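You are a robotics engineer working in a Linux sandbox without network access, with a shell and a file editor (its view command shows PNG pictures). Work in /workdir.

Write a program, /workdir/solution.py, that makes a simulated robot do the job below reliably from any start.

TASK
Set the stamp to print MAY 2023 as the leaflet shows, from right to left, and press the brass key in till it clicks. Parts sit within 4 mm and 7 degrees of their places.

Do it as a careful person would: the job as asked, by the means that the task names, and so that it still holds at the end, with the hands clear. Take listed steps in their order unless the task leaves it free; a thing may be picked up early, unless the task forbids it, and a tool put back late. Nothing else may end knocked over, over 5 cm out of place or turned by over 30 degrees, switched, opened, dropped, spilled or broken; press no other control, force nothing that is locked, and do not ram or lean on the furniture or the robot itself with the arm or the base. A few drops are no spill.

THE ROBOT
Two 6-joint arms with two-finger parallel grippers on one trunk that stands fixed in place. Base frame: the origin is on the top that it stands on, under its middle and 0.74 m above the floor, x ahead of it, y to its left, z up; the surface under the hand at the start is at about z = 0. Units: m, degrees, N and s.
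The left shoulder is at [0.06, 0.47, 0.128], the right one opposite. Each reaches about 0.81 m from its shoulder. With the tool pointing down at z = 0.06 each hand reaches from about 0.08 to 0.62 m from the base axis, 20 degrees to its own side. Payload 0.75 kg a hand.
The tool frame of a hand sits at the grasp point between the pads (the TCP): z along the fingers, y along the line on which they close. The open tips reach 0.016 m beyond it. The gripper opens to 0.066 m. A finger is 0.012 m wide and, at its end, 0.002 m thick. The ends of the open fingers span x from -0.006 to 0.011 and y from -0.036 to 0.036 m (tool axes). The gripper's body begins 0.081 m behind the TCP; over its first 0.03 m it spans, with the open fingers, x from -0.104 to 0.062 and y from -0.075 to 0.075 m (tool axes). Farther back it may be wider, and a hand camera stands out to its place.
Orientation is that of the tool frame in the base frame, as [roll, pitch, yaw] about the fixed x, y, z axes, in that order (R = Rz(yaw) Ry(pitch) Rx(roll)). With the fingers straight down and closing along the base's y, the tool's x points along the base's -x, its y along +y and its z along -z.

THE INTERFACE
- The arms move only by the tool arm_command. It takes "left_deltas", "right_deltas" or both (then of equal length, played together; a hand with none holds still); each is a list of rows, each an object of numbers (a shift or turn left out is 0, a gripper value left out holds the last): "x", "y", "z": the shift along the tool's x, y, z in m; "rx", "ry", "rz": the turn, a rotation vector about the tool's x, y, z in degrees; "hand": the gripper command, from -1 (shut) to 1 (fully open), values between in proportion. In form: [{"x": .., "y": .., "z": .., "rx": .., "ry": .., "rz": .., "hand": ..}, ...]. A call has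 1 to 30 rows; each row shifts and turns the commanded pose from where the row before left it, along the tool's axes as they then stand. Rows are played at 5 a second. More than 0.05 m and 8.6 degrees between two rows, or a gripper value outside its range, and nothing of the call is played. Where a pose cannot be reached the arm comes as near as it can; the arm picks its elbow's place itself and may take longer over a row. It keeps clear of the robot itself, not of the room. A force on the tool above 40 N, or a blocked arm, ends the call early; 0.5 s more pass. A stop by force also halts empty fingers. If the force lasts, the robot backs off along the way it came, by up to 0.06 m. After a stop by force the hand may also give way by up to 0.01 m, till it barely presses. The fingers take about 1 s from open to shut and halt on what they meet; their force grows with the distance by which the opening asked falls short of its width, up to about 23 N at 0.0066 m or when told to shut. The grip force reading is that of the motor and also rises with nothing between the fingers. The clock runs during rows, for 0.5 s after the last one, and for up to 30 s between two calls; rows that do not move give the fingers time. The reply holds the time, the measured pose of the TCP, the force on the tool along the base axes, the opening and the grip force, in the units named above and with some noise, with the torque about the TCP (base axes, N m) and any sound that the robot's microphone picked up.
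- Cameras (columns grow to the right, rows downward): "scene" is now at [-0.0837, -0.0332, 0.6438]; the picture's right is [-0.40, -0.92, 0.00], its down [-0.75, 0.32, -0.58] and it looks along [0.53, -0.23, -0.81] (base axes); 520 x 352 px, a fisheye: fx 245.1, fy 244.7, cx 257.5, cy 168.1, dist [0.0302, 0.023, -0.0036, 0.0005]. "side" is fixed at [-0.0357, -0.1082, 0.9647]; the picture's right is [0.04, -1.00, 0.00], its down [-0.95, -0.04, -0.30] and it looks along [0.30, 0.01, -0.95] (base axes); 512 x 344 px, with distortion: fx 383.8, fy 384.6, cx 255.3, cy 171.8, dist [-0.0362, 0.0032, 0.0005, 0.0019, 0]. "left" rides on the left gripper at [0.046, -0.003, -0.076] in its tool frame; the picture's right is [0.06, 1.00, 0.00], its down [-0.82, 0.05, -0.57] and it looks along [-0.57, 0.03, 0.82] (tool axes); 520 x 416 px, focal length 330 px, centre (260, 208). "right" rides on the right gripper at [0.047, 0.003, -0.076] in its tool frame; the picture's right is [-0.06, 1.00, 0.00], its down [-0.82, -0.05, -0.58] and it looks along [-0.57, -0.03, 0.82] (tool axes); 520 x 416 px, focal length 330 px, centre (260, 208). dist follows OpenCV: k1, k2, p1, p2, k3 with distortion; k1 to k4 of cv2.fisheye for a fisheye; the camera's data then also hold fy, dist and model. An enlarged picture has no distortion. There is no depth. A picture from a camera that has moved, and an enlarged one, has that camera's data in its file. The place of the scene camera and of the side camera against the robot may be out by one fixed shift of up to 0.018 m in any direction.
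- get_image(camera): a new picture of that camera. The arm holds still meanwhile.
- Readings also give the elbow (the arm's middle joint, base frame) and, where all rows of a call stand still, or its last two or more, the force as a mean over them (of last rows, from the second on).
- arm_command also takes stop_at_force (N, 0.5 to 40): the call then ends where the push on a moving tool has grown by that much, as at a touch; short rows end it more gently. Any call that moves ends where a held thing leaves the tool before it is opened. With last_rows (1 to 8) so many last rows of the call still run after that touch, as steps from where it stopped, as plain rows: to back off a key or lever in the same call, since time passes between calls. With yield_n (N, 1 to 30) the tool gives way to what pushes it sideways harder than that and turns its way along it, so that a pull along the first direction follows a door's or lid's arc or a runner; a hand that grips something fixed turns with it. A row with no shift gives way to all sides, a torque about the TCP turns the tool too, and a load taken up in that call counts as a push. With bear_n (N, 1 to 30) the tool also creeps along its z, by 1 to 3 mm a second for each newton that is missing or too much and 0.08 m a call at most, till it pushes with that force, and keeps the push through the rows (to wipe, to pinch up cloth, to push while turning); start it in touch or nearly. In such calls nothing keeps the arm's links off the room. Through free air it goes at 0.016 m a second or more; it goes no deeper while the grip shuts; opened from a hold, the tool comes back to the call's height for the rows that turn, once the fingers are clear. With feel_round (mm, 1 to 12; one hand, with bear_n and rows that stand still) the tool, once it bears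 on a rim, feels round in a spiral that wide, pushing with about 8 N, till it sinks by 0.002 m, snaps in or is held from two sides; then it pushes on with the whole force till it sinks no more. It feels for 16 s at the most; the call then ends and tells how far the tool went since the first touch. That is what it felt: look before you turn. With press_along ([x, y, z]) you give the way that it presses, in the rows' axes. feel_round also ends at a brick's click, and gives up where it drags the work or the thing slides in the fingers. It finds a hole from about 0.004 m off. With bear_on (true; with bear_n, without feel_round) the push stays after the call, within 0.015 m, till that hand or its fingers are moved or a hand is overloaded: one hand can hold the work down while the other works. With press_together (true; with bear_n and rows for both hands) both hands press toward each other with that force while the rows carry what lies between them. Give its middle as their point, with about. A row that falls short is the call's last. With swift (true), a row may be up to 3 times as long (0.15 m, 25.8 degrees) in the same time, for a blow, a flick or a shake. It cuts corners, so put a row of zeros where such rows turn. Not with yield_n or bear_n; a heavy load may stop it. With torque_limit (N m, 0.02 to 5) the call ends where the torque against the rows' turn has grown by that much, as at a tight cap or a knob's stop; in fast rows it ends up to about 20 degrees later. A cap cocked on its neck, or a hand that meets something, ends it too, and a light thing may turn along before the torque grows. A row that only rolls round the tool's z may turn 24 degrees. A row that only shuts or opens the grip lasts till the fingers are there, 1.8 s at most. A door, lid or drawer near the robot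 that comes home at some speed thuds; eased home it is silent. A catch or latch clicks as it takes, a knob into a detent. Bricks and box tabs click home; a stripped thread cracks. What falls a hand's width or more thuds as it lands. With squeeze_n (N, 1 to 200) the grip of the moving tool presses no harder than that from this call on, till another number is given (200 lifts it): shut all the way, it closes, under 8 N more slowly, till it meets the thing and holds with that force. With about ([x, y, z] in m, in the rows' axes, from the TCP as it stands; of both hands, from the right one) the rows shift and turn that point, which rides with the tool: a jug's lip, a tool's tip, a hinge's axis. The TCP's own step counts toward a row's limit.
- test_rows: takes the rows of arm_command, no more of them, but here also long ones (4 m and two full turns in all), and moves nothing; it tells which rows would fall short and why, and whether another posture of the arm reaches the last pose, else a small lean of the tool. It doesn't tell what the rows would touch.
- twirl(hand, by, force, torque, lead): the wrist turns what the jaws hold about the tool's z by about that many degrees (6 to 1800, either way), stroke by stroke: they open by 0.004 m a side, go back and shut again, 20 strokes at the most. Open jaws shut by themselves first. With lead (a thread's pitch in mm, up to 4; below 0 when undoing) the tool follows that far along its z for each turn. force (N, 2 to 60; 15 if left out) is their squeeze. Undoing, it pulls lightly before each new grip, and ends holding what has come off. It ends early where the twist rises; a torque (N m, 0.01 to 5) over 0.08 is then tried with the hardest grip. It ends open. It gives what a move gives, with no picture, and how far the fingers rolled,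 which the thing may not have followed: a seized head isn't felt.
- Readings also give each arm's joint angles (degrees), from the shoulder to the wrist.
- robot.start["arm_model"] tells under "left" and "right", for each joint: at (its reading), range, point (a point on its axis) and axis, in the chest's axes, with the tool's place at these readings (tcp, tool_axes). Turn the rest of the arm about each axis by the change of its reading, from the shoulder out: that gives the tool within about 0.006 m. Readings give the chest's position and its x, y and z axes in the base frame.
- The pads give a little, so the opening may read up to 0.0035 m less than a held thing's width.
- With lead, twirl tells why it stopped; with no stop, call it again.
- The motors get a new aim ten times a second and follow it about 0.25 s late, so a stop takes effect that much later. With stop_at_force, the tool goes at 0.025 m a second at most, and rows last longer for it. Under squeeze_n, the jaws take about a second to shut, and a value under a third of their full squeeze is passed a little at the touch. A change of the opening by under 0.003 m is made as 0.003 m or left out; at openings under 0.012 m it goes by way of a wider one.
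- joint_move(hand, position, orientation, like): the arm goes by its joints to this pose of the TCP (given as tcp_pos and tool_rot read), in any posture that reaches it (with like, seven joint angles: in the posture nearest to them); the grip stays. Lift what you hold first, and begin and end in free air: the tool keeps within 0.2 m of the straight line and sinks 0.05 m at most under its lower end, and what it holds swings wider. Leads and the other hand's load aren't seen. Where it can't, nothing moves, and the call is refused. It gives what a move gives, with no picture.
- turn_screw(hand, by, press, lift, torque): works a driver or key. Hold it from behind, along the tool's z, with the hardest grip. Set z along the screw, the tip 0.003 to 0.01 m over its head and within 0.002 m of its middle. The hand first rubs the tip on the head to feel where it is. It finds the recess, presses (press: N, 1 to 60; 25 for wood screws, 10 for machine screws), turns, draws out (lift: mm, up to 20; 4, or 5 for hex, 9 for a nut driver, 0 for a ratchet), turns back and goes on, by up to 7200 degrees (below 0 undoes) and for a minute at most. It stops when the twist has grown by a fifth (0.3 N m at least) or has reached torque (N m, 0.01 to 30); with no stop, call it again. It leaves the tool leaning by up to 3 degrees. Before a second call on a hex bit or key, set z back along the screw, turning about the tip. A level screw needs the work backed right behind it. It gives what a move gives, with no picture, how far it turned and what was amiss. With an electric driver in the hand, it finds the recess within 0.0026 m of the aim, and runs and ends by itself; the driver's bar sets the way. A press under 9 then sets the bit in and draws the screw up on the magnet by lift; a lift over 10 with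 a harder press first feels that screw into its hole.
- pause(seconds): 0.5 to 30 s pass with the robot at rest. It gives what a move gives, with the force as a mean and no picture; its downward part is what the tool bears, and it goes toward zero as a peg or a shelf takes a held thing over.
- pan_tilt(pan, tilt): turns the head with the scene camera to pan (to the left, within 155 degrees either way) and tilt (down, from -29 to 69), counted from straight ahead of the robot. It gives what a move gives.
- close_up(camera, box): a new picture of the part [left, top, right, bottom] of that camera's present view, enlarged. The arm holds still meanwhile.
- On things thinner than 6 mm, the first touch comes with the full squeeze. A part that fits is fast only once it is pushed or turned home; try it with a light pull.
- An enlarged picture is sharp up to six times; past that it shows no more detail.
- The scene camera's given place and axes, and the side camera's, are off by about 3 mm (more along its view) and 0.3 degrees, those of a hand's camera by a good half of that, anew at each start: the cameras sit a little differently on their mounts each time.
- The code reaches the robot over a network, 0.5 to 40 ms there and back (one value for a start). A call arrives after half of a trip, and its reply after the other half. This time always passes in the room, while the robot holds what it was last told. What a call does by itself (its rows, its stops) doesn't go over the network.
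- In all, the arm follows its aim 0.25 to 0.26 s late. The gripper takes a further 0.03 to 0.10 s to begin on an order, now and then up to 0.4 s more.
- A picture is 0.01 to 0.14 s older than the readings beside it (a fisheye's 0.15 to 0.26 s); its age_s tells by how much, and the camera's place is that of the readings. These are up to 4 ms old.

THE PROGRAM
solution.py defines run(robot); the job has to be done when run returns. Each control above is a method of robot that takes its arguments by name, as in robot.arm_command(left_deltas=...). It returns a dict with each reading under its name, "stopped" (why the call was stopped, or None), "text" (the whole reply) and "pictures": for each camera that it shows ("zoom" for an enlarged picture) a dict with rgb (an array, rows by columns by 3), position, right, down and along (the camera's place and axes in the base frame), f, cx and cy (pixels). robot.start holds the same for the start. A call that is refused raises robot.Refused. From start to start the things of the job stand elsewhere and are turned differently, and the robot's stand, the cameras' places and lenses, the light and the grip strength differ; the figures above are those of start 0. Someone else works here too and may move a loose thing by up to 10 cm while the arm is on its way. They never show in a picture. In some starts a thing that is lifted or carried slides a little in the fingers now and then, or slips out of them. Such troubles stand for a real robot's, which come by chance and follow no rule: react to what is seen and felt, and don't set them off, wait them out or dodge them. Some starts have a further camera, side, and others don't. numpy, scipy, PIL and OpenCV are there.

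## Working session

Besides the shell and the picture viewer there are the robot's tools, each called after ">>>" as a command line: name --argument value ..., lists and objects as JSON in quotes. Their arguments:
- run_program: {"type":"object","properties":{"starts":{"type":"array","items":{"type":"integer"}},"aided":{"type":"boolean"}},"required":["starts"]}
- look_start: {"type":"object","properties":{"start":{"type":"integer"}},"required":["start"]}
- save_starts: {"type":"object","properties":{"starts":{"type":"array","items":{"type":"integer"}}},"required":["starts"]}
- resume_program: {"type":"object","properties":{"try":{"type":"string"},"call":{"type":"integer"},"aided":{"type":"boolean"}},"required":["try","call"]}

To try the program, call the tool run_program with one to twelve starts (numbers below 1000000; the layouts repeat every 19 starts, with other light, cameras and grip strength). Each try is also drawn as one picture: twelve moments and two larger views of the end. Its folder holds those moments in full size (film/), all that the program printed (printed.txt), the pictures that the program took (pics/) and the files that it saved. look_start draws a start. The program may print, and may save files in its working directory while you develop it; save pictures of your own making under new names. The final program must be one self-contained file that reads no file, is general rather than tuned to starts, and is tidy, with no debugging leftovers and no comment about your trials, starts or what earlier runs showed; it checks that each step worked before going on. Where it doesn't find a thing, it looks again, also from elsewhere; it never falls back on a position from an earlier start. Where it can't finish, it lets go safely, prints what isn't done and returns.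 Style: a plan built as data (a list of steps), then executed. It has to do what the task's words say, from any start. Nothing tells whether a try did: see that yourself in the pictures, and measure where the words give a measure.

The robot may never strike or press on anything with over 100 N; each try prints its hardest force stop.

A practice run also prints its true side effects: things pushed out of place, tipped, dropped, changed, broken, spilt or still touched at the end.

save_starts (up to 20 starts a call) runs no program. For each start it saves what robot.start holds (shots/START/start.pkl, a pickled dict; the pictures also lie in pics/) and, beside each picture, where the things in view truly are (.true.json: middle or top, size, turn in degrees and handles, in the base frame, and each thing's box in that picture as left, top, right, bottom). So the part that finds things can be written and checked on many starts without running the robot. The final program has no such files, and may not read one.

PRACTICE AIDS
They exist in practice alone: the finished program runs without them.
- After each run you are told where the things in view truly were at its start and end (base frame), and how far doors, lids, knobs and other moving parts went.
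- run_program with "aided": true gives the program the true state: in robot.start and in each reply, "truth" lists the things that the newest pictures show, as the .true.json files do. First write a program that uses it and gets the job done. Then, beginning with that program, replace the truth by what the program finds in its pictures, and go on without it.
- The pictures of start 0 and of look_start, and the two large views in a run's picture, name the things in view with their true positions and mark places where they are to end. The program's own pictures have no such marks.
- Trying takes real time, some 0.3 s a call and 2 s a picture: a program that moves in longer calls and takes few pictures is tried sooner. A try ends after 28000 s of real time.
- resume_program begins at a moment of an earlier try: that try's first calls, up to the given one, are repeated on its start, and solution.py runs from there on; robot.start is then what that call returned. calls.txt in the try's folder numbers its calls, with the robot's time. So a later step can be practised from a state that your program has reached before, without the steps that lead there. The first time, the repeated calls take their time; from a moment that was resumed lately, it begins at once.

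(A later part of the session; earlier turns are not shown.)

View /workdir/pics/a.png

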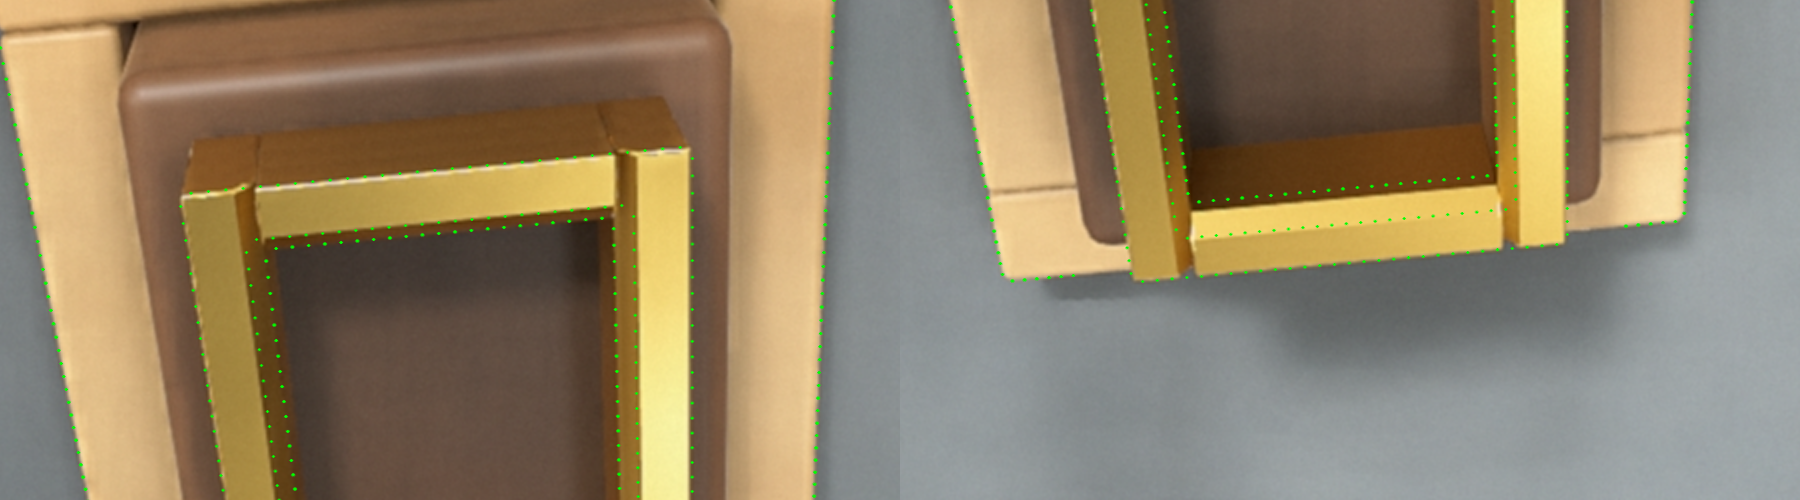

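```bash
cd /workdir && ls -la . dev runs | head -100 && cat dev/p0_head.py dev/p1_geometry.py dev/p2_view.py
```

```text
.:
total 52
drwxr-xr-x  7 agent agent  4096 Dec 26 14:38 .
drwxr-xr-x 22 root  root   4096 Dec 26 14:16 ..
drwxr-xr-x  2 agent agent  4096 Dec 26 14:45 dev
-rw-r--r--  1 agent agent   810 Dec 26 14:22 mont.py
drwxr-xr-x  2 agent agent  4096 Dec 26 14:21 pics
drwxr-xr-x 18 agent agent  4096 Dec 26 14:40 runs
drwxr-xr-x 21 agent agent  4096 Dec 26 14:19 shots
-rw-r--r--  1 agent agent  2779 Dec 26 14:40 solution.py
drwxr-xr-x  3 agent agent  4096 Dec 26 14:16 start0
-rw-r--r--  1 agent agent 11064 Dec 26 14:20 truth.txt

dev:
total 77812
drwxr-xr-x 2 agent agent     4096 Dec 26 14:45 .
drwxr-xr-x 7 agent agent     4096 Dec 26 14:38 ..
-rw-r--r-- 1 agent agent 79615515 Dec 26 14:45 ba.pkl
-rw-r--r-- 1 agent agent     3326 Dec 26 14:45 ba.py
-rw-r--r-- 1 agent agent     1895 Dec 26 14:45 ba2.py
-rw-r--r-- 1 agent agent      984 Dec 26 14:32 e1.py
-rw-r--r-- 1 agent agent     3189 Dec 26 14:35 e2.py
-rw-r--r-- 1 agent agent      832 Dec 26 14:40 e3.py
-rw-r--r-- 1 agent agent     2989 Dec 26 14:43 edge0.py
-rw-r--r-- 1 agent agent     1947 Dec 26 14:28 kin.py
-rw-r--r-- 1 agent agent      223 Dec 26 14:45 p0_head.py
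-rw-r--r-- 1 agent agent     2546 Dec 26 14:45 p1_geometry.py
-rw-r--r-- 1 agent agent     6965 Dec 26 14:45 p2_view.py
-rw-r--r-- 1 agent agent      486 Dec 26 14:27 t1.py
-rw-r--r-- 1 agent agent     1288 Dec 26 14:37 util.py

runs:
total 72
drwxr-xr-x 18 agent agent 4096 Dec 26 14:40 .
drwxr-xr-x  7 agent agent 4096 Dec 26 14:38 ..
drwxr-xr-x  4 agent agent 4096 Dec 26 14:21 002_start0
drwxr-xr-x  4 agent agent 4096 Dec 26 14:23 003_start0
drwxr-xr-x  4 agent agent 4096 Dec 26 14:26 004_start0
drwxr-xr-x  4 agent agent 4096 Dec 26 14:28 005_start0
drwxr-xr-x  4 agent agent 4096 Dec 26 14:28 005_start21
drwxr-xr-x  4 agent agent 4096 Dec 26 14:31 006_start21
drwxr-xr-x  4 agent agent 4096 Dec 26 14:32 007_start21
drwxr-xr-x  4 agent agent 4096 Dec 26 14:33 008_start21
drwxr-xr-x  4 agent agent 4096 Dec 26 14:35 009_start14
drwxr-xr-x  4 agent agent 4096 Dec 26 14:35 009_start17
drwxr-xr-x  4 agent agent 4096 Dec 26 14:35 009_start2
drwxr-xr-x  4 agent agent 4096 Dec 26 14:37 010_start14
drwxr-xr-x  4 agent agent 4096 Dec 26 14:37 010_start17
drwxr-xr-x  4 agent agent 4096 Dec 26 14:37 010_start2
drwxr-xr-x  4 agent agent 4096 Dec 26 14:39 011_start14
drwxr-xr-x  4 agent agent 4096 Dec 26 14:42 012_start4
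"""Sets the month stamp to MAY 2023, from right to left, and locks it with the brass key."""
import itertools
from collections import namedtuple

import cv2
import numpy as np
from scipy.spatial.transform import Rotation


# ---------------------------------------------------------------- geometry

MM = 0.001
DEG = np.pi / 180
X, Y, Z = np.eye(3)


def pose(place=(0, 0, 0), axes=None):
    T = np.eye(4)
    T[:3, 3] = place
    if axes is not None:
        T[:3, :3] = axes
    return T


def turn(vector):
    return cv2.Rodrigues(np.array(vector, float))[0]


def turn_vector(R):
    return Rotation.from_matrix(R).as_rotvec()


def inverse(T):
    return pose(-T[:3, :3].T @ T[:3, 3], T[:3, :3].T)


def carry(T, points):
    return np.asarray(points) @ T[:3, :3].T + T[:3, 3]


def shifted(T, by):
    return pose(T[:3, 3] + by, T[:3, :3])


def nudged(T, twist):
    """T shifted, and turned about its own origin, along the outer axes."""
    return pose(T[:3, 3] + twist[:3], turn(twist[3:]) @ T[:3, :3])


def twist_between(A, B):
    """The twist that nudges A to B."""
    return np.r_[B[:3, 3] - A[:3, 3], turn_vector(B[:3, :3] @ A[:3, :3].T)]


def unit(v):
    return v / np.maximum(np.linalg.norm(v, axis=-1, keepdims=True), 1e-12)


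def lever(offset):
    """Takes a twist about one point to the same twist about a point at this offset."""
    A = np.eye(6)
    A[:3, 3:] = np.cross(np.eye(3), offset).T
    return A


def spread(mm, degrees):
    """Covariance of a twist from its standard deviations."""
    return np.diag(np.r_[np.ones(3) * mm * MM, np.ones(3) * degrees * DEG] ** 2)


class Box:
    def __init__(self, T, size):
        self.T, self.half = T, np.array(size, float) / 2

    def distance(self, points):
        """Signed distance of points from the box."""
        d = np.abs(carry(inverse(self.T), points)) - self.half
        return np.linalg.norm(np.maximum(d, 0), axis=-1) + np.minimum(d.max(-1), 0)

    def hides(self, eye, points, grow=-0.4 * MM):
        """Which points lie behind or in the box, seen from the eye."""
        back = inverse(self.T)
        origin = carry(back, eye)
        rays = carry(back, points) - origin
        rays[np.abs(rays) < 1e-9] = 1e-9
        a, b = (-self.half - grow - origin) / rays, (self.half + grow - origin) / rays
        enter, leave = np.minimum(a, b).max(-1), np.maximum(a, b).min(-1)
        return (enter < leave) & (enter < 1) & (leave > 0)

    def corners(self):
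        return carry(self.T, np.array(list(itertools.product((-1, 1), repeat=3))) * self.half)


def slab(x, y, z, T=np.eye(4)):
    """The box that spans these ranges (in mm) of the frame T."""
    span = np.array([x, y, z], float) * MM
    return Box(T @ pose(span.mean(1)), np.abs(span[:, 1] - span[:, 0]))


# ---------------------------------------------------------------- pictures and edge fitting

ANY, WARMER, BRIGHTER = 0, 1, 2     # what lies on an edge's inner side, if that is known
Edges = namedtuple("Edges", "points along kind")
Fit = namedtuple("Fit", "T information support")


def edges_of(segments, step):
    """Samples segments (start, end, kind); the inner side is on the left, seen from outside."""
    points, along, kind = [], [], []
    for a, b, k in segments:
        n = max(2, round(np.linalg.norm(b - a) / step))
        points.append(a + ((np.arange(n) + 0.7) / (n + 0.4))[:, None] * (b - a))
        along.append(np.tile(unit(b - a), (n, 1)))
        kind.append(np.full(n, k))
    return Edges(np.vstack(points), np.vstack(along), np.concatenate(kind))


def only(edges, keep):
    return Edges(*(a[keep] for a in edges))


class View:
    """A picture without distortion, and the pose T of its camera."""

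    def __init__(self, picture, T=None):
        self.rgb = np.asarray(picture["rgb"])
        self.f = picture["f"]
        self.centre = np.array([picture["cx"], picture["cy"]]) - 0.5
        self.size = np.array(self.rgb.shape[1::-1])
        self.T = camera_pose(picture) if T is None else T
        self.log = np.log(cv2.GaussianBlur(self.rgb.astype(np.float32), (0, 0), 0.9) + 25)
        self.blind = np.zeros(self.rgb.shape[:2], np.uint8)

    @property
    def eye(self):
        return self.T[:3, 3]

    def depth(self, points):
        return (np.asarray(points) - self.eye) @ self.T[:3, 2]

    def project(self, points):
        c = (np.asarray(points) - self.eye) @ self.T[:3, :3]
        return c[..., :2] / np.maximum(c[..., 2:], 1e-3) * self.f + self.centre

    def on_level(self, pixels, z):
        """Where the rays of these pixels meet the height z."""
        c = (np.asarray(pixels, float) - self.centre) / self.f
        rays = c @ self.T[:3, :2].T + self.T[:3, 2]
        return self.eye + rays * ((z - self.eye[2]) / np.minimum(rays[..., 2:], -1e-3))

    def shows(self, pixels, border=3):
        inside = ((pixels >= border) & (pixels < self.size - 1 - border)).all(-1)
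        at = np.clip(np.round(pixels), 0, self.size - 1).astype(int)
        return inside & (self.blind[at[..., 1], at[..., 0]] == 0)

    def sample(self, pixels, image=None):
        grid = np.asarray(pixels, np.float32)
        image = self.log if image is None else image
        flat = grid.reshape(-1, grid.shape[-2], 2)
        values = cv2.remap(image, flat, None, cv2.INTER_LINEAR, borderMode=cv2.BORDER_REPLICATE)
        return values.reshape(grid.shape[:-1] + image.shape[2:])

    def trace(self, T, edges, screens=()):
        """The edges of a thing at T that show: the edges, their places, pixels and inward normals."""
        points = carry(T, edges.points)
        pixels = self.project(points)
        keep = self.shows(pixels) & (self.depth(points) > 0.02)
        for box in screens:
            keep[keep] = ~box.hides(self.eye, points[keep])
        edges, points, pixels = only(edges, keep), points[keep], pixels[keep]
        d = unit(self.project(points + 1e-4 * edges.along @ T[:3, :3].T) - pixels)
        return edges, points, pixels, np.stack([d[:, 1], -d[:, 0]], 1)

    def contrast(self, pixels, normals, kind, offsets):
        """Edge strength across each normal, at these offsets from its pixel."""
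        at = pixels[:, None] + offsets[:, None] * normals[:, None]
        step = self.sample(at + normals[:, None]) - self.sample(at - normals[:, None])
        choices = [np.linalg.norm(step, axis=-1) / 1.7, step[..., 0] - step[..., 2], step.mean(-1)]
        return np.maximum(np.choose(kind[:, None], choices), 0)

    def nearest_edges(self, pixels, normals, kind, reach):
        """Offset and strength of the best edge along each normal; near ones are favoured."""
        step = max(0.5, reach / 20)
        offsets = np.arange(-reach - step, reach + 1.5 * step, step)
        g = self.contrast(pixels, normals, kind, offsets)
        a, b, c = g[:, :-2], g[:, 1:-1], g[:, 2:]
        merit = np.where((b >= a) & (b > c), np.sqrt(b), 0) * np.exp(-(offsets[1:-1] / reach) ** 2)
        at = np.arange(len(g)), merit.argmax(1)
        a, b, c = a[at], b[at], c[at]
        offset = offsets[1:-1][at[1]] + 0.5 * step * np.clip((a - c) / np.minimum(a - 2 * b + c, -1e-6), -1, 1)
        return offset, np.where(merit[at] > 0, b, 0)


def camera_pose(picture):
    axes = np.array([picture["right"], picture["down"], picture["along"]]).T
    return pose(picture["position"], Rotation.from_matrix(axes).as_matrix())


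def align(views, T, model, covariance, reaches, faint=0.04):
    """Moves a thing from the pose T until its edges lie on those in the pictures.

    model(view, T) gives its edges and what may hide them; covariance is that of T, as a twist.
    """
    start, prior = T, np.linalg.inv(covariance)
    information, support = np.zeros((6, 6)), 0.0
    for reach in reaches:
        rows, misses, weights = [], [], []
        for view in views:
            edges, points, pixels, normals = view.trace(T, *model(view, T))
            if len(points) == 0:
                continue
            offset, strength = view.nearest_edges(pixels, normals, edges.kind, reach)
            slant = ((pixels - view.centre) * normals).sum(1) / view.f
            g = np.c_[normals, -slant] @ view.T[:3, :3].T * (view.f / view.depth(points))[:, None]
            rows.append(np.c_[g, np.cross(points - T[:3, 3], g)])
            misses.append(offset)
            weights.append(np.clip(strength / faint - 0.5, 0, 1))
        if not rows:
            break
        J, miss, weight = np.vstack(rows), np.concatenate(misses), np.concatenate(weights)
        scale, twist = max(0.6, reach / 4), np.zeros(6)
        for width in (3 * scale, 2 * scale, scale, scale, scale):
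            w = weight / (1 + ((miss - J @ twist) / width) ** 2) ** 2 / (2 * scale) ** 2
            information = (J.T * w) @ J
            twist = np.linalg.solve(information + prior, (J.T * w) @ miss - prior @ twist_between(start, T))
        support = np.mean(weight * (np.abs(miss - J @ twist) < 2 * scale))
        T = nudged(T, twist)
    return Fit(T, information, support)


def best_shift(view, T, model, reach):
    """The shift in the picture, up to reach pixels, at which a thing's edges match best."""
    edges, _, pixels, normals = view.trace(T, *model(view, T))
    if len(pixels) == 0:
        return np.zeros(2)
    offsets = np.arange(-1.5 * reach, 1.5 * reach + 1)
    g = np.minimum(view.contrast(pixels, normals, edges.kind, offsets), 0.2)
    g = cv2.GaussianBlur(g, (0, 1), max(1.0, reach / 15))
    steps = np.linspace(-reach, reach, 41)
    shifts = np.stack(np.meshgrid(steps, steps), -1).reshape(-1, 2)
    at = np.round(normals @ shifts.T - offsets[0]).astype(int)
    score = np.take_along_axis(g, at, 1).sum(0) * (1 - 0.1 * (shifts ** 2).sum(1) / reach ** 2)
    return shifts[score.argmax()]
```

```bash
cd /workdir && cat dev/util.py dev/kin.py dev/e2.py dev/ba.py; head -60 truth.txt
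```

```text
import json,cv2,numpy as np,glob,os,sys
from scipy.spatial.transform import Rotation as Rot
sys.path.insert(0,'/workdir')
from mont import mont
def load(path):
    d=json.load(open(path[:-4]+'.json'))
    d={k:(np.array(v,float) if isinstance(v,list) else v) for k,v in d.items()}
    d['rgb']=cv2.imread(path)[:,:,::-1].copy()
    return d
def camRt(p):
    R=np.array([p['right'],p['down'],p['along']]).T
    u,_,v=np.linalg.svd(R)
    return u@v,np.array(p['position'])
def proj(p,R,t,X):
    c=(np.asarray(X)-t)@R
    return c[...,:2]/c[...,2:]*p['f']+[p['cx'],p['cy']]
def rect(hx,hy,z,c=(0,0)):
    P=np.array([[-hx,-hy,z],[hx,-hy,z],[hx,hy,z],[-hx,hy,z]],float);P[:,:2]+=c
    return [(P[i],P[(i+1)%4]) for i in range(4)]
def draw(im,p,R,t,segs,col=(0,255,0),s=1):
    for a,b in segs:
        X=a+np.linspace(0,1,40)[:,None]*(b-a)
        c=(X-t)@R
        X=X[c[:,2]>0.02]
        if len(X)<2: continue
        uv=(proj(p,R,t,X)+0.5)*s-0.5
        uv=np.clip(uv,-5000,5000)
        cv2.polylines(im,[np.round(uv*16).astype(np.int32)],False,col,1,cv2.LINE_AA,4)
import pickle
def data(run):
    d=pickle.load(open(f'/workdir/runs/{run}/data.pkl','rb'))
    for e in d['D']: e['pic']['rgb']=cv2.imdecode(e['pic']['rgb'],1)
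    return d
def bgr(p): return p['rgb'][:,:,::-1].copy()
import numpy as np, cv2, pickle
from scipy.spatial.transform import Rotation as Rot
def pose(p, R=None):
    T = np.eye(4); T[:3, 3] = p
    if R is not None: T[:3, :3] = R
    return T
def rotv(v): return cv2.Rodrigues(np.asarray(v, float))[0]
def logv(R): return Rot.from_matrix(R).as_rotvec()
def euler(e): return Rot.from_euler('xyz', e, degrees=True).as_matrix()
class Chain:
    def __init__(s, start, side):
        m = start['arm_model'][side]
        k = [i for i, a in enumerate(m['axis']) if np.linalg.norm(a) > 0.5]
        s.k = k
        s.at = np.radians(m['at'])[k]
        s.pt = np.array(m['point'])[k] + start['chest position']
        s.ax = np.array(m['axis'])[k]; s.ax /= np.linalg.norm(s.ax, axis=1)[:, None]
        s.T0 = pose(np.array(m['tcp']) + start['chest position'], Rot.from_matrix(np.array(m['tool_axes']).T).as_matrix())
    def fk(s, q):
        R, t = np.eye(3), np.zeros(3); P = []; A = []
        for p, a, d in zip(s.pt, s.ax, q - s.at):
            P.append(R @ p + t); A.append(R @ a)
            r = rotv(a * d); t = R @ (p - r @ p) + t; R = R @ r
        T = pose(t, R) @ s.T0; A = np.array(A); P = np.array(P)
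        return T, np.vstack([np.cross(A, T[:3, 3] - P).T, A.T]), P
    def ik(s, T, q):
        for _ in range(30):
            F, J, _ = s.fk(q)
            e = np.r_[T[:3, 3] - F[:3, 3], logv(T[:3, :3] @ F[:3, :3].T)]
            if np.abs(e).max() < 1e-6: break
            q = q + np.clip(np.linalg.solve(J.T @ J + 1e-7 * np.eye(6), J.T @ e), -.4, .4)
        return q
def read(r, h): return pose(r[h + '_tcp_pos'], euler(r[h + '_tool_rot']))
def jm(robot, h, T):
    return robot.joint_move(hand=h, position=[float(x) for x in T[:3, 3]], orientation=[float(x) for x in Rot.from_matrix(T[:3, :3]).as_euler('xyz', degrees=True)])
def delta(A, B):
    D = np.linalg.inv(A) @ B
    return dict(zip(('x', 'y', 'z', 'rx', 'ry', 'rz'), map(float, np.r_[D[:3, 3], np.degrees(logv(D[:3, :3]))])))
def fish(pic,p):
    d=np.array(p)-pic['position']
    x=np.array([d@pic['right'],d@pic['down'],d@pic['along']])
    if 'model' not in pic: return x[:2]/x[2]*pic['f']+[pic['cx'],pic['cy']]
    th=np.arctan2(np.hypot(*x[:2]),x[2]);k=pic['dist'];td=th*(1+k[0]*th**2+k[1]*th**4+k[2]*th**6+k[3]*th**8)
    return np.array([pic['cx'],pic['cy']])+pic['f']*td*x[:2]/np.hypot(*x[:2])
def run(robot):
    D=[];last={}
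    def keep(tag,r,**k):
        D.append(dict(tag=tag,pic=list(r['pictures'].values())[0],read={a:b for a,b in last.items() if a not in('pictures','text','truth')},r={a:b for a,b in r.items() if a not in('pictures','text','truth')},**k))
    def go(h,p,yaw,R=None):
        r=jm(robot,h,pose(p,euler([180,0,yaw]) if R is None else R)); last.update(r); return r
    for h,s in (('left',1),('right',-1)):
        go(h,[0.28,0.44*s,0.27],180)
    robot.pan_tilt(pan=0,tilt=60)
    r=robot.get_image(camera='scene'); keep('scene',r); sc=r['pictures']['scene']
    T=r['truth'] if isinstance(r['truth'],list) else r['truth']['things']
    T={(t['name'],i):t for i,t in enumerate(T)}
    S=np.array([t for t in T.values() if 'four' in t['name']][0]['centre'])-[0,0.235,0]; H=S-[0.03,0,0]
    for dx in (0.095,-0.095):
        for dy in (0.27,0.09,-0.09,-0.27):
            u,v=fish(sc,[S[0]+dx,S[1]+dy,0.014]); w=42
            keep('tile',robot.close_up(camera='scene',box=[int(u-w),int(v-w),int(u+w),int(v+w)]))
    def shot(h,tag,p=None,half=60,**k):
        last.update(robot.pause(seconds=1))
        r=robot.get_image(camera=h); keep(tag,r,hand=h,**k)
        if p is not None:
            u,v=fish(r['pictures'][h],p); u=np.clip(u,half*1.25,520-half*1.25);v=np.clip(v,half,416-half)
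            keep(tag+'_zoom',robot.close_up(camera=h,box=[int(u-half*1.25),int(v-half),int(u+half*1.25),int(v+half)]),hand=h,**k)
    for p,yaw in (([H[0],H[1]-0.06,0.16],-90),([H[0],H[1]-0.06,0.085],-90),([H[0],H[1]-0.06,0.13],-90),([H[0],H[1]+0.05,0.085],-90),([H[0]-0.02,H[1],0.13],180)):
        try: go('right',p,yaw)
        except robot.Refused as e: print(e); continue
        shot('right','holder')
    for h,s in (('right',-1),('left',1)):
        for t in sorted(T.values(),key=lambda t:t['centre'][1]):
            n=t['name']
            if not ('block' in n or 'key' in n or 'spacer' in n) or 'pad' in n: continue
            if any(x in n for x in (' j ',' u ',' n ','four')): continue
            c=np.array(t['centre'])
            if (c[1]>0.03)!=(h=='left'): continue
            out=np.degrees(np.arctan2(c[1]-0.47*s,c[0]-0.06))
            yaws=sorted([t['yaw']+90*k for k in range(4)],key=lambda y:abs((y+180-out+180)%360-180)+(300 if c[0]>S[0]+0.07 and np.cos(np.radians(y+180))>0.5 else 0))
            for y in yaws:
                try: go(h,[c[0],c[1],0.15],y); go(h,[c[0],c[1],0.10],y)
                except robot.Refused as e: print(n,y,e); continue
                shot(h,'part',c,thing=t); go(h,[c[0],c[1],0.16],y); break
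        go(h,[0.28,0.44*s,0.27],180)
    for d in D: d['pic']['rgb']=cv2.imencode('.png',d['pic']['rgb'])[1]
    pickle.dump(dict(D=D,truth=list(T.values()),start={k:v for k,v in robot.start.items() if k!='pictures'}),open('data.pkl','wb'))
from util import *
from scipy.optimize import least_squares
exec(open('p0_head.py').read()+open('p1_geometry.py').read()+open('p2_view.py').read())
G=dict(sx=110,sy=270,lx0=62.5,lx1=107.5,ly=60,cx=27.3,cy=83.3,cz=22,rx=14.6,ry=70.8,tx=11.6,ty=67.9,ix=10.5,iy=66.8,iz=44,fz=36,ez=45)
def ring(x0,x1,hy,z,k):
    P=np.array([[x0,-hy,z],[x1,-hy,z],[x1,hy,z],[x0,hy,z]])*MM
    return [(P[i],P[(i+1)%4],k) for i in range(4)]
def outline(x0,x1,hy,z0,z1,eye,flip):
    o=[]
    for (a,b,k),(c,d,_) in zip(ring(x0,x1,hy,z1,WARMER),ring(x0,x1,hy,z0,WARMER)):
        if np.cross(b-a,eye-a)[2]<0: a,b=c,d
        o.append((b,a,k) if flip else (a,b,k))
    return o
def segs(g,eye,fine):
    s=outline(30-g['sx'],30+g['sx'],g['sy'],0,14,eye,True)+ring(g['lx0'],g['lx1'],g['ly'],14.2,BRIGHTER)+outline(-g['cx'],g['cx'],g['cy'],14,g['cz'],eye,False)
    if fine:
        s+=ring(-g['rx'],g['rx'],g['ry'],45,ANY)+ring(-g['tx'],g['tx'],g['ty'],45,ANY)
    if fine>1:
        s+=ring(-g['ix'],g['ix'],g['iy'],g['iz'],ANY)+ring(-g['ix'],g['ix'],g['iy'],g['fz'],ANY)+ring(-g['cx'],g['cx'],g['cy'],g['cz'],ANY)
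    return s
def screens(g,T):
    return [slab((-19,19),(-75,75),(14,g['fz']-.5),T)]+[slab((s*g['ix'],s*g['rx']),(-g['ry'],g['ry']),(30,44),T) for s in(1,-1)]+[slab((-12,12),(s*g['iy'],s*g['ry']),(30,44),T) for s in(1,-1)]+[slab((s*g['tx'],s*g['rx']),(-g['ry'],g['ry']),(30,45),T) for s in(1,-1)]
def model(fine,step=0.004):
    return lambda v,T:(edges_of(segs(G,carry(inverse(T),v.eye),fine),step),screens(G,T))
def finger_mask(v):
    d=(cv2.GaussianBlur(v.rgb,(0,0),1.5).max(2)<75).astype(np.uint8); d=cv2.morphologyEx(d,cv2.MORPH_OPEN,np.ones((9,9)))
    v.blind=cv2.dilate(d,np.ones((13,13)))
def locate(v,H):
    T=pose([H[0],H[1],0]);T0=v.T.copy()
    s=best_shift(v,T,model(0),50*v.f/330)
    v.T=v.T@pose(axes=turn([s[1]/v.f,-s[0]/v.f,0]))
    A=lever(T[:3,3]-v.eye);C=A@spread(10,4)@A.T
    f=align([v],T,model(0),C,np.array([16,10,6,4])*v.f/330)
    f=align([v],f.T,model(1),C,np.array([3,2,2])*v.f/330)
    v.T=T@inverse(f.T)@v.T
    return f,T0
def show(v,T,mdl,s=1):
    im=cv2.resize(v.rgb[:,:,::-1],None,fx=s,fy=s,interpolation=cv2.INTER_CUBIC).copy()
    for p in v.trace(T,*mdl(v,T))[2]: cv2.circle(im,tuple(np.round(((p+.5)*s-.5)*16).astype(int)),14,(0,255,0),-1,cv2.LINE_AA,4)
    return im
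if __name__=='__main__':
    V=[]
    np.set_printoptions(precision=2,suppress=True,linewidth=150)
    for run in ('010_start14','010_start17','010_start2'):
        d=data(run);H=np.array([t for t in d['truth'] if 'four' in t['name']][0]['centre'])[:2]-[0.03,0.235]
        for e in d['D']:
            if e['tag']=='holder':
                v=View(e['pic']);finger_mask(v);f,T0=locate(v,H);V.append((v,H))
                print(run,twist_between(T0,v.T)*([1000]*3+[57.3]*3),round(f.support,2),e['read']['right_tcp_pos'])
    for n in (5,11,17,22):
        v=View(load('/workdir/runs/003_start0/pics/%03d_right.png'%n));finger_mask(v);H=np.array([.3,-.075]);f,T0=locate(v,H);V.append((v,H))
        print(n,twist_between(T0,v.T)*([1000]*3+[57.3]*3),round(f.support,2))
        V.append((View(load('/workdir/runs/003_start0/pics/%03d_zoom.png'%(n+1)),v.T),H))
    pickle.dump([(v.__dict__,H) for v,H in V],open('ba.pkl','wb'))
    mont([show(v,pose([*H,0]),model(2)) for v,H in V[1:3]+V[-8:-2]],'/workdir/pics/a.png',4)
--- 0 [0.3373, 0.1084, 0.2314] [0.3535, -0.2239, 0.2324] [-0.0837 -0.0332  0.6438] [-23.5, 54.4]
    m(0.233 0.006 0.027|-63) a(0.369 0.053 0.027|33) y(0.253 -0.071 0.027|169) spacer(0.456 -0.035 0.005|-33 T90) two(0.428 0.118 0.027|-134) zero(0.279 -0.386 0.013|-94) two(0.186 0.097 0.013|53) three(0.391 -0.068 0.027|161) key(0.451 -0.210 0.007|-179 T90) holder(0.300 -0.075 0.030|-90) slate(0.330 -0.075 0.011|-90) leaflet(0.605 -0.064 0.133|-89)
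--- 1 [0.2826, 0.0679, 0.2757] [0.3417, -0.2409, 0.2327] [-0.073   0.0039  0.6484] [2.6, 51.3]
    m(0.329 0.049 0.027|-128) a(0.158 -0.142 0.027|-30) y(0.121 -0.170 0.027|22) spacer(0.315 0.152 0.025|-7) two(0.219 0.122 0.027|-84) zero(0.082 0.061 0.007|40 T90) two(0.248 0.066 0.027|158) three(0.284 0.123 0.027|69) key(0.259 -0.312 0.010|-87 T90) leaflet(0.458 -0.037 0.133|-89) holder(0.200 -0.025 0.030|-90) slate(0.230 -0.025 0.011|-90)
--- 2 [0.2896, 0.0229, 0.2594] [0.3899, -0.2742, 0.2323] [-0.0643 -0.0168  0.6636] [-9.9, 41.8]
    m(0.365 -0.089 0.027|-43) a(0.190 0.231 0.009|-80 T90) y(0.398 -0.051 0.027|-171) spacer(0.266 0.262 0.005|177 T90) two(0.189 -0.126 0.013|41) zero(0.433 0.027 0.027|161) two(0.254 -0.117 0.027|-75) three(0.222 -0.188 0.027|67) key(0.308 -0.126 0.021|-61 T90) holder(0.300 -0.025 0.030|-90) slate(0.330 -0.025 0.011|-90) leaflet(0.598 0.011 0.133|-91)
--- 3 [0.3967, 0.4706, 0.2565] [0.3587, -0.4048, 0.2591] [-0.0971 -0.0411  0.6355] [-33.1, 60.3]
   NOYAW {'name': 'cloth', 'centre': [0.436, 0.725, 0.019], 'corners': [[0.328, 0.659, 0.022], [0.5, 0.646, 0.005], [0.459, 0.814, 0.029], [0.407, 0.815, 0.001]], 'top_z': 0.052, 'own_corners': [[0.516, 0.715, 0.001], [0.472, 0.634, 0.003], [0.328, 0.659, 0.022], [0.461, 0.782, 0.003]], 'lies_open': 0.23, 'box': [-28, 216, 20, 277]}
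    m(0.202 -0.080 0.013|156) a(0.424 0.168 0.027|141) y(0.432 0.001 0.027|-129) spacer(0.408 -0.110 0.025|-17) two(0.319 -0.323 0.013|-123) zero(0.379 0.010 0.027|-17) two(0.379 -0.047 0.027|81) three(0.465 -0.193 0.010|-70 T90) key(0.222 -0.205 0.021|154 T90) lid(0.175 0.647 0.008|-73) pad(0.260 0.722 0.013|-90)
--- 4 [0.3961, 0.4709, 0.2049] [0.2893, -0.3029, 0.3192] [-0.0842 -0.0293  0.6416] [-21.2, 55.9]
   NOYAW {'name': 'cloth', 'centre': [0.286, 0.725, 0.019], 'corners': [[0.178, 0.659, 0.022], [0.35, 0.646, 0.005], [0.309, 0.814, 0.029], [0.257, 0.815, 0.001]], 'top_z': 0.052, 'own_corners': [[0.366, 0.715, 0.001], [0.322, 0.634, 0.003], [0.178, 0.659, 0.022], [0.311, 0.782, 0.003]], 'lies_open': 0.23, 'box': [-14, 224, 42, 295]}
    m(0.096 -0.048 0.027|137) a(0.282 -0.141 0.027|53) y(0.225 -0.264 0.027|-57) spacer(0.083 -0.095 0.025|-136) two(0.254 -0.090 0.027|-176) zero(0.251 -0.016 0.027|24) two(0.274 0.029 0.027|8) three(0.215 0.016 0.027|-46) key(0.308 -0.191 0.011|-10 T180) leaflet(0.452 -0.059 0.133|-93) holder(0.150 -0.025 0.030|-90)
--- 5 [0.3959, 0.47, 0.2569] [0.3832, -0.3476, 0.2616] [-0.0754 -0.0491  0.665 ] [-30.1, 41.0]
   NOYAW {'name': 'cloth', 'centre': [0.436, 0.675, 0.019], 'corners': [[0.328, 0.609, 0.022], [0.5, 0.596, 0.005], [0.459, 0.764, 0.029], [0.407, 0.765, 0.001]], 'top_z': 0.052, 'own_corners': [[0.516, 0.665, 0.001], [0.472, 0.584, 0.003], [0.328, 0.609, 0.022], [0.461, 0.732, 0.003]], 'lies_open': 0.23, 'box': [-31, 262, 31, 343]}
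    m(0.189 -0.028 0.010|77 T90) a(0.396 0.132 0.027|97) y(0.227 -0.228 0.027|174) spacer(0.390 -0.088 0.025|174) two(0.432 -0.033 0.027|154) zero(0.432 -0.139 0.027|174) two(0.266 0.054 0.027|-107) three(0.207 -0.285 0.013|-57) key(0.269 -0.385 0.007|5 T90) pad(0.260 0.672 0.013|-90) lid(0.175 0.597 0.008|-73) holder(0.300 -0.075 0.030|-90) slate(0.330 -0.075 0.011|-90)
--- 6 [0.3473, 0.0716, 0.2308] [0.3407, -0.2433, 0.2715] [-0.1039 -0.0273  0.6254] [-26.0, 68.8]
    m(0.331 0.135 0.027|30) a(0.093 0.089 0.009|-4 T90) y(0.137 -0.353 0.013|-100) spacer(0.268 0.102 0.025|-157) two(0.176 0.115 0.027|-162) zero(0.330 0.053 0.027|138) two(0.270 0.207 0.027|-172) three(0.307 -0.094 0.027|-147) key(0.227 -0.331 0.007|12 T90) leaflet(0.502 -0.001 0.133|-89) holder(0.200 -0.025 0.030|-90) slate(0.230 -0.025 0.011|-90)
--- 7 [0.3319, 0.1243, 0.2312] [0.3595, -0.2144, 0.2321] [-0.1032  0.026   0.6254] [24.5, 68.8]
    m(0.411 0.152 0.027|123) a(0.385 -0.103 0.027|-82) y(0.338 -0.160 0.027|-10) spacer(0.297 0.110 0.025|-134) two(0.180 -0.069 0.007|-95 T90) zero(0.466 -0.115 0.010|-61 T90) two(0.365 0.159 0.027|159) three(0.437 0.107 0.027|-28) key(0.185 -0.155 0.007|89 T90) holder(0.300 -0.025 0.030|-90) slate(0.330 -0.025 0.011|-90) leaflet(0.597 0.012 0.133|-93)
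--- 8 [0.3212, 0.1495, 0.2316] [0.3421, -0.0921, 0.2303] [-0.0739  0.0205  0.6502] [13.4, 50.0]
    m(0.325 0.046 0.027|-130) a(0.245 -0.140 0.027|-105) y(0.334 -0.063 0.027|-113) spacer(0.326 0.108 0.025|132) two(0.132 0.134 0.027|-126) zero(0.292 -0.322 0.013|144) two(0.145 0.178 0.027|-80) three(0.125 -0.003 0.027|-44) key(0.328 -0.205 0.021|-85 T90) leaflet(0.509 -0.038 0.133|-88) holder(0.200 -0.025 0.030|-90) slate(0.230 -0.025 0.011|-90)
--- 9 [0.3408, 0.0972, 0.2305] [0.2884, -0.2064, 0.3077] [-0.0878 -0.041   0.6436] [-29.6, 54.5]
    m(0.146 0.235 0.011|-22 T90) a(0.381 0.159 0.027|-179) y(0.144 -0.111 0.013|-123) spacer(0.363 -0.036 0.025|127) two(0.273 -0.245 0.027|-167) zero(0.348 -0.122 0.027|144) two(0.383 0.042 0.027|114) three(0.204 0.010 0.027|-76) key(0.183 -0.089 0.021|157 T90) holder(0.250 -0.025 0.030|-90) slate(0.280 -0.025 0.011|-90) leaflet(0.538 -0.048 0.133|-98)
--- 10 [0.3958, 0.4703, 0.2046] [0.314, -0.355, 0.3355] [-0.0781  0.0061  0.6426] [4.3, 55.2]
   NOYAW {'name': 'cloth', 'centre': [0.386, 0.725, 0.019], 'corners': [[0.278, 0.659, 0.022], [0.45, 0.646, 0.005], [0.409, 0.814, 0.029], [0.357, 0.816, 0.001]], 'top_z': 0.052, 'own_corners': [[0.465, 0.715, 0.001], [0.421, 0.634, 0.003], [0.278, 0.659, 0.022], [0.41, 0.782, 0.003]], 'lies_open': 0.23, 'box': [65, 131, 109, 175]}
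    m(0.190 -0.022 0.027|39) a(0.340 -0.109 0.027|-128) y(0.339 -0.279 0.027|-58) spacer(0.365 0.028 0.025|97) two(0.132 -0.226 0.010|-99 T90) zero(0.293 0.040 0.027|122) two(0.194 -0.067 0.027|177) three(0.156 -0.279 0.013|115) key(0.156 -0.183 0.007|-110 T90) pad(0.210 0.722 0.013|-90) lid(0.125 0.647 0.008|-73)
--- 11 [0.2894, 0.0224, 0.2308] [0.3115, -0.383, 0.2586] [-0.0929 -0.0023  0.6288] [-2.0, 65.8]
    m(0.194 0.037 0.027|107) a(0.136 -0.210 0.013|151) y(0.154 -0.044 0.013|65) spacer(0.401 0.130 0.011|83) two(0.127 -0.104 0.007|-78 T90) zero(0.354 -0.338 0.027|-177) two(0.386 -0.070 0.027|15) three(0.358 -0.119 0.027|152) key(0.157 -0.315 0.007|-177 T90) holder(0.250 -0.075 0.030|-90) slate(0.280 -0.075 0.011|-90) leaflet(0.557 -0.103 0.133|-91)
--- 12 [0.2897, 0.0148, 0.2305] [0.3766, -0.3625, 0.2325] [-0.0644  0.0011  0.6609] [0.7, 43.4]
    m(0.363 -0.073 0.027|50) a(0.396 -0.024 0.027|-48) y(0.373 -0.156 0.027|102) spacer(0.321 -0.150 0.025|-25) two(0.377 -0.326 0.013|64) zero(0.236 -0.321 0.013|42) two(0.225 0.199 0.027|141) three(0.320 -0.322 0.013|-67) key(0.180 -0.195 0.007|-7 T90) holder(0.300 -0.025 0.030|-90) slate(0.330 -0.025 0.011|-90) leaflet(0.589 -0.041 0.133|-97)
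--- 13 [0.396, 0.4704, 0.2634] [0.2965, -0.3669, 0.2678] [-0.0723  0.0077  0.6495] [5.0, 50.5]
   NOYAW {'name': 'cloth', 'centre': [0.336, 0.725, 0.019], 'corners': [[0.228, 0.659, 0.022], [0.4, 0.646, 0.005], [0.359, 0.814, 0.029], [0.307, 0.815, 0.001]], 'top_z': 0.052, 'own_corners': [[0.416, 0.715, 0.001], [0.372, 0.634, 0.003], [0.228, 0.659, 0.022], [0.361, 0.782, 0.003]], 'lies_open': 0.23, 'box': [57, 160, 102, 208]}
    m(0.274 -0.121 0.027|6) a(0.137 0.235 0.027|169) y(0.307 -0.241 0.027|102) spacer(0.090 -0.077 0.005|-173 T90) two(0.089 -0.203 0.013|173) zero(0.149 -0.321 0.007|-59 T90) two(0.209 0.083 0.027|-169) three(0.174 -0.124 0.027|116) key(0.130 -0.131 0.021|76 T90) holder(0.200 -0.025 0.030|-90) pad(0.160 0.722 0.013|-90)
--- 14 [0.3952, 0.4705, 0.205] [0.3038, -0.3754, 0.3296] [-0.098   0.0072  0.6254] [6.6, 68.8]
   NOYAW {'name': 'cloth', 'centre': [0.336, 0.675, 0.019], 'corners': [[0.228, 0.609, 0.022], [0.4, 0.596, 0.005], [0.359, 0.764, 0.029], [0.307, 0.766, 0.001]], 'top_z': 0.052, 'own_corners': [[0.415, 0.665, 0.001], [0.371, 0.584, 0.003], [0.228, 0.609, 0.022], [0.36, 0.732, 0.003]], 'lies_open': 0.23, 'box': [67, 77, 116, 127]}
    m(0.301 -0.086 0.027|62) a(0.375 -0.200 0.010|113 T90) y(0.088 -0.039 0.008|119 T90) spacer(0.272 0.027 0.025|97) two(0.278 -0.362 0.007|110 T90) zero(0.361 -0.153 0.007|146 T90) two(0.104 0.107 0.007|-84 T90) three(0.378 0.082 0.010|96 T90) key(0.193 -0.387 0.007|-17 T90) pad(0.160 0.672 0.013|-90) lid(0.075 0.597 0.008|-73)
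--- 15 [0.3354, 0.1148, 0.2314] [0.3128, -0.167, 0.2323] [-0.0938  0.0022  0.6281] [1.9, 66.3]
    m(0.200 0.128 0.013|-25) a(0.249 0.265 0.009|-73 T90) y(0.234 0.023 0.027|56) spacer(0.389 0.184 0.025|-135) two(0.430 -0.117 0.027|19) zero(0.387 -0.267 0.027|160) two(0.277 -0.134 0.027|165) three(0.241 0.068 0.027|-142) key(0.434 -0.066 0.021|-4 T90) holder(0.300 -0.025 0.030|-90) slate(0.330 -0.025 0.011|-90) leaflet(0.589 0.000 0.133|-86)
--- 16 [0.3966, 0.4697, 0.2753] [0.4073, -0.4237, 0.2796] [-0.086  -0.0386  0.644 ] [-27.6, 54.2]
   NOYAW {'name': 'cloth', 'centre': [0.336, 0.725, 0.019], 'corners': [[0.228, 0.659, 0.022], [0.4, 0.646, 0.005], [0.359, 0.814, 0.029], [0.307, 0.815, 0.001]], 'top_z': 0.052, 'own_corners': [[0.416, 0.715, 0.001], [0.372, 0.634, 0.003], [0.228, 0.659, 0.022], [0.361, 0.782, 0.003]], 'lies_open': 0.23, 'box': [-28, 233, 30, 305]}
    m(0.200 -0.153 0.027|-54) a(0.306 0.018 0.027|89) y(0.130 0.011 0.027|-125) spacer(0.362 -0.035 0.005|143 T90) two(0.084 -0.308 0.007|97 T90) zero(0.245 0.054 0.027|-61) two(0.304 -0.084 0.027|141) three(0.371 -0.215 0.006|79 T90) key(0.294 -0.263 0.021|-20 T90) pad(0.160 0.722 0.013|-90) leaflet(0.481 -0.027 0.133|-90)
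--- 17 [0.3966, 0.4698, 0.3026] [0.2994, -0.3262, 0.3092] [-9.750e-02 -5.000e-04  6.254e-01] [-0.4, 68.8]
   NOYAW {'name': 'cloth', 'centre': [0.336, 0.725, 0.019], 'corners': [[0.228, 0.659, 0.022], [0.4, 0.646, 0.005], [0.359, 0.814, 0.029], [0.307, 0.816, 0.001]], 'top_z': 0.052, 'own_corners': [[0.415, 0.715, 0.001], [0.371, 0.634, 0.003], [0.228, 0.659, 0.022], [0.36, 0.782, 0.003]], 'lies_open': 0.23, 'box': [37, 98, 82, 148]}
    m(0.300 0.041 0.027|-180) a(0.093 -0.021 0.010|82 T90) y(0.353 -0.082 0.010|-174 T90) spacer(0.275 -0.005 0.025|25) two(0.190 -0.320 0.010|105 T90) zero(0.375 -0.187 0.010|82 T90) two(0.160 -0.149 0.027|-48) three(0.184 -0.222 0.027|-141) key(0.128 -0.287 0.021|-102 T90) leaflet(0.505 -0.030 0.133|-87) holder(0.200 -0.025 0.030|-90) slate(0.230 -0.025 0.011|-90)
--- 18 [0.3264, 0.1388, 0.2651] [0.3074, -0.176, 0.2939] [-0.103  -0.0363  0.6291] [-32.5, 65.5]
    m(0.413 0.129 0.027|-58) a(0.379 0.090 0.027|107) y(0.286 -0.130 0.027|-88) spacer(0.226 -0.062 0.025|-67) two(0.364 0.043 0.027|-20) zero(0.191 -0.296 0.013|49) two(0.266 0.098 0.027|96) three(0.187 0.108 0.006|131 T90) key(0.203 -0.174 0.010|-177 T90) holder(0.300 -0.025 0.030|-90) slate(0.330 -0.025 0.011|-90) leaflet(0.600 0.004 0.133|-86)
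```

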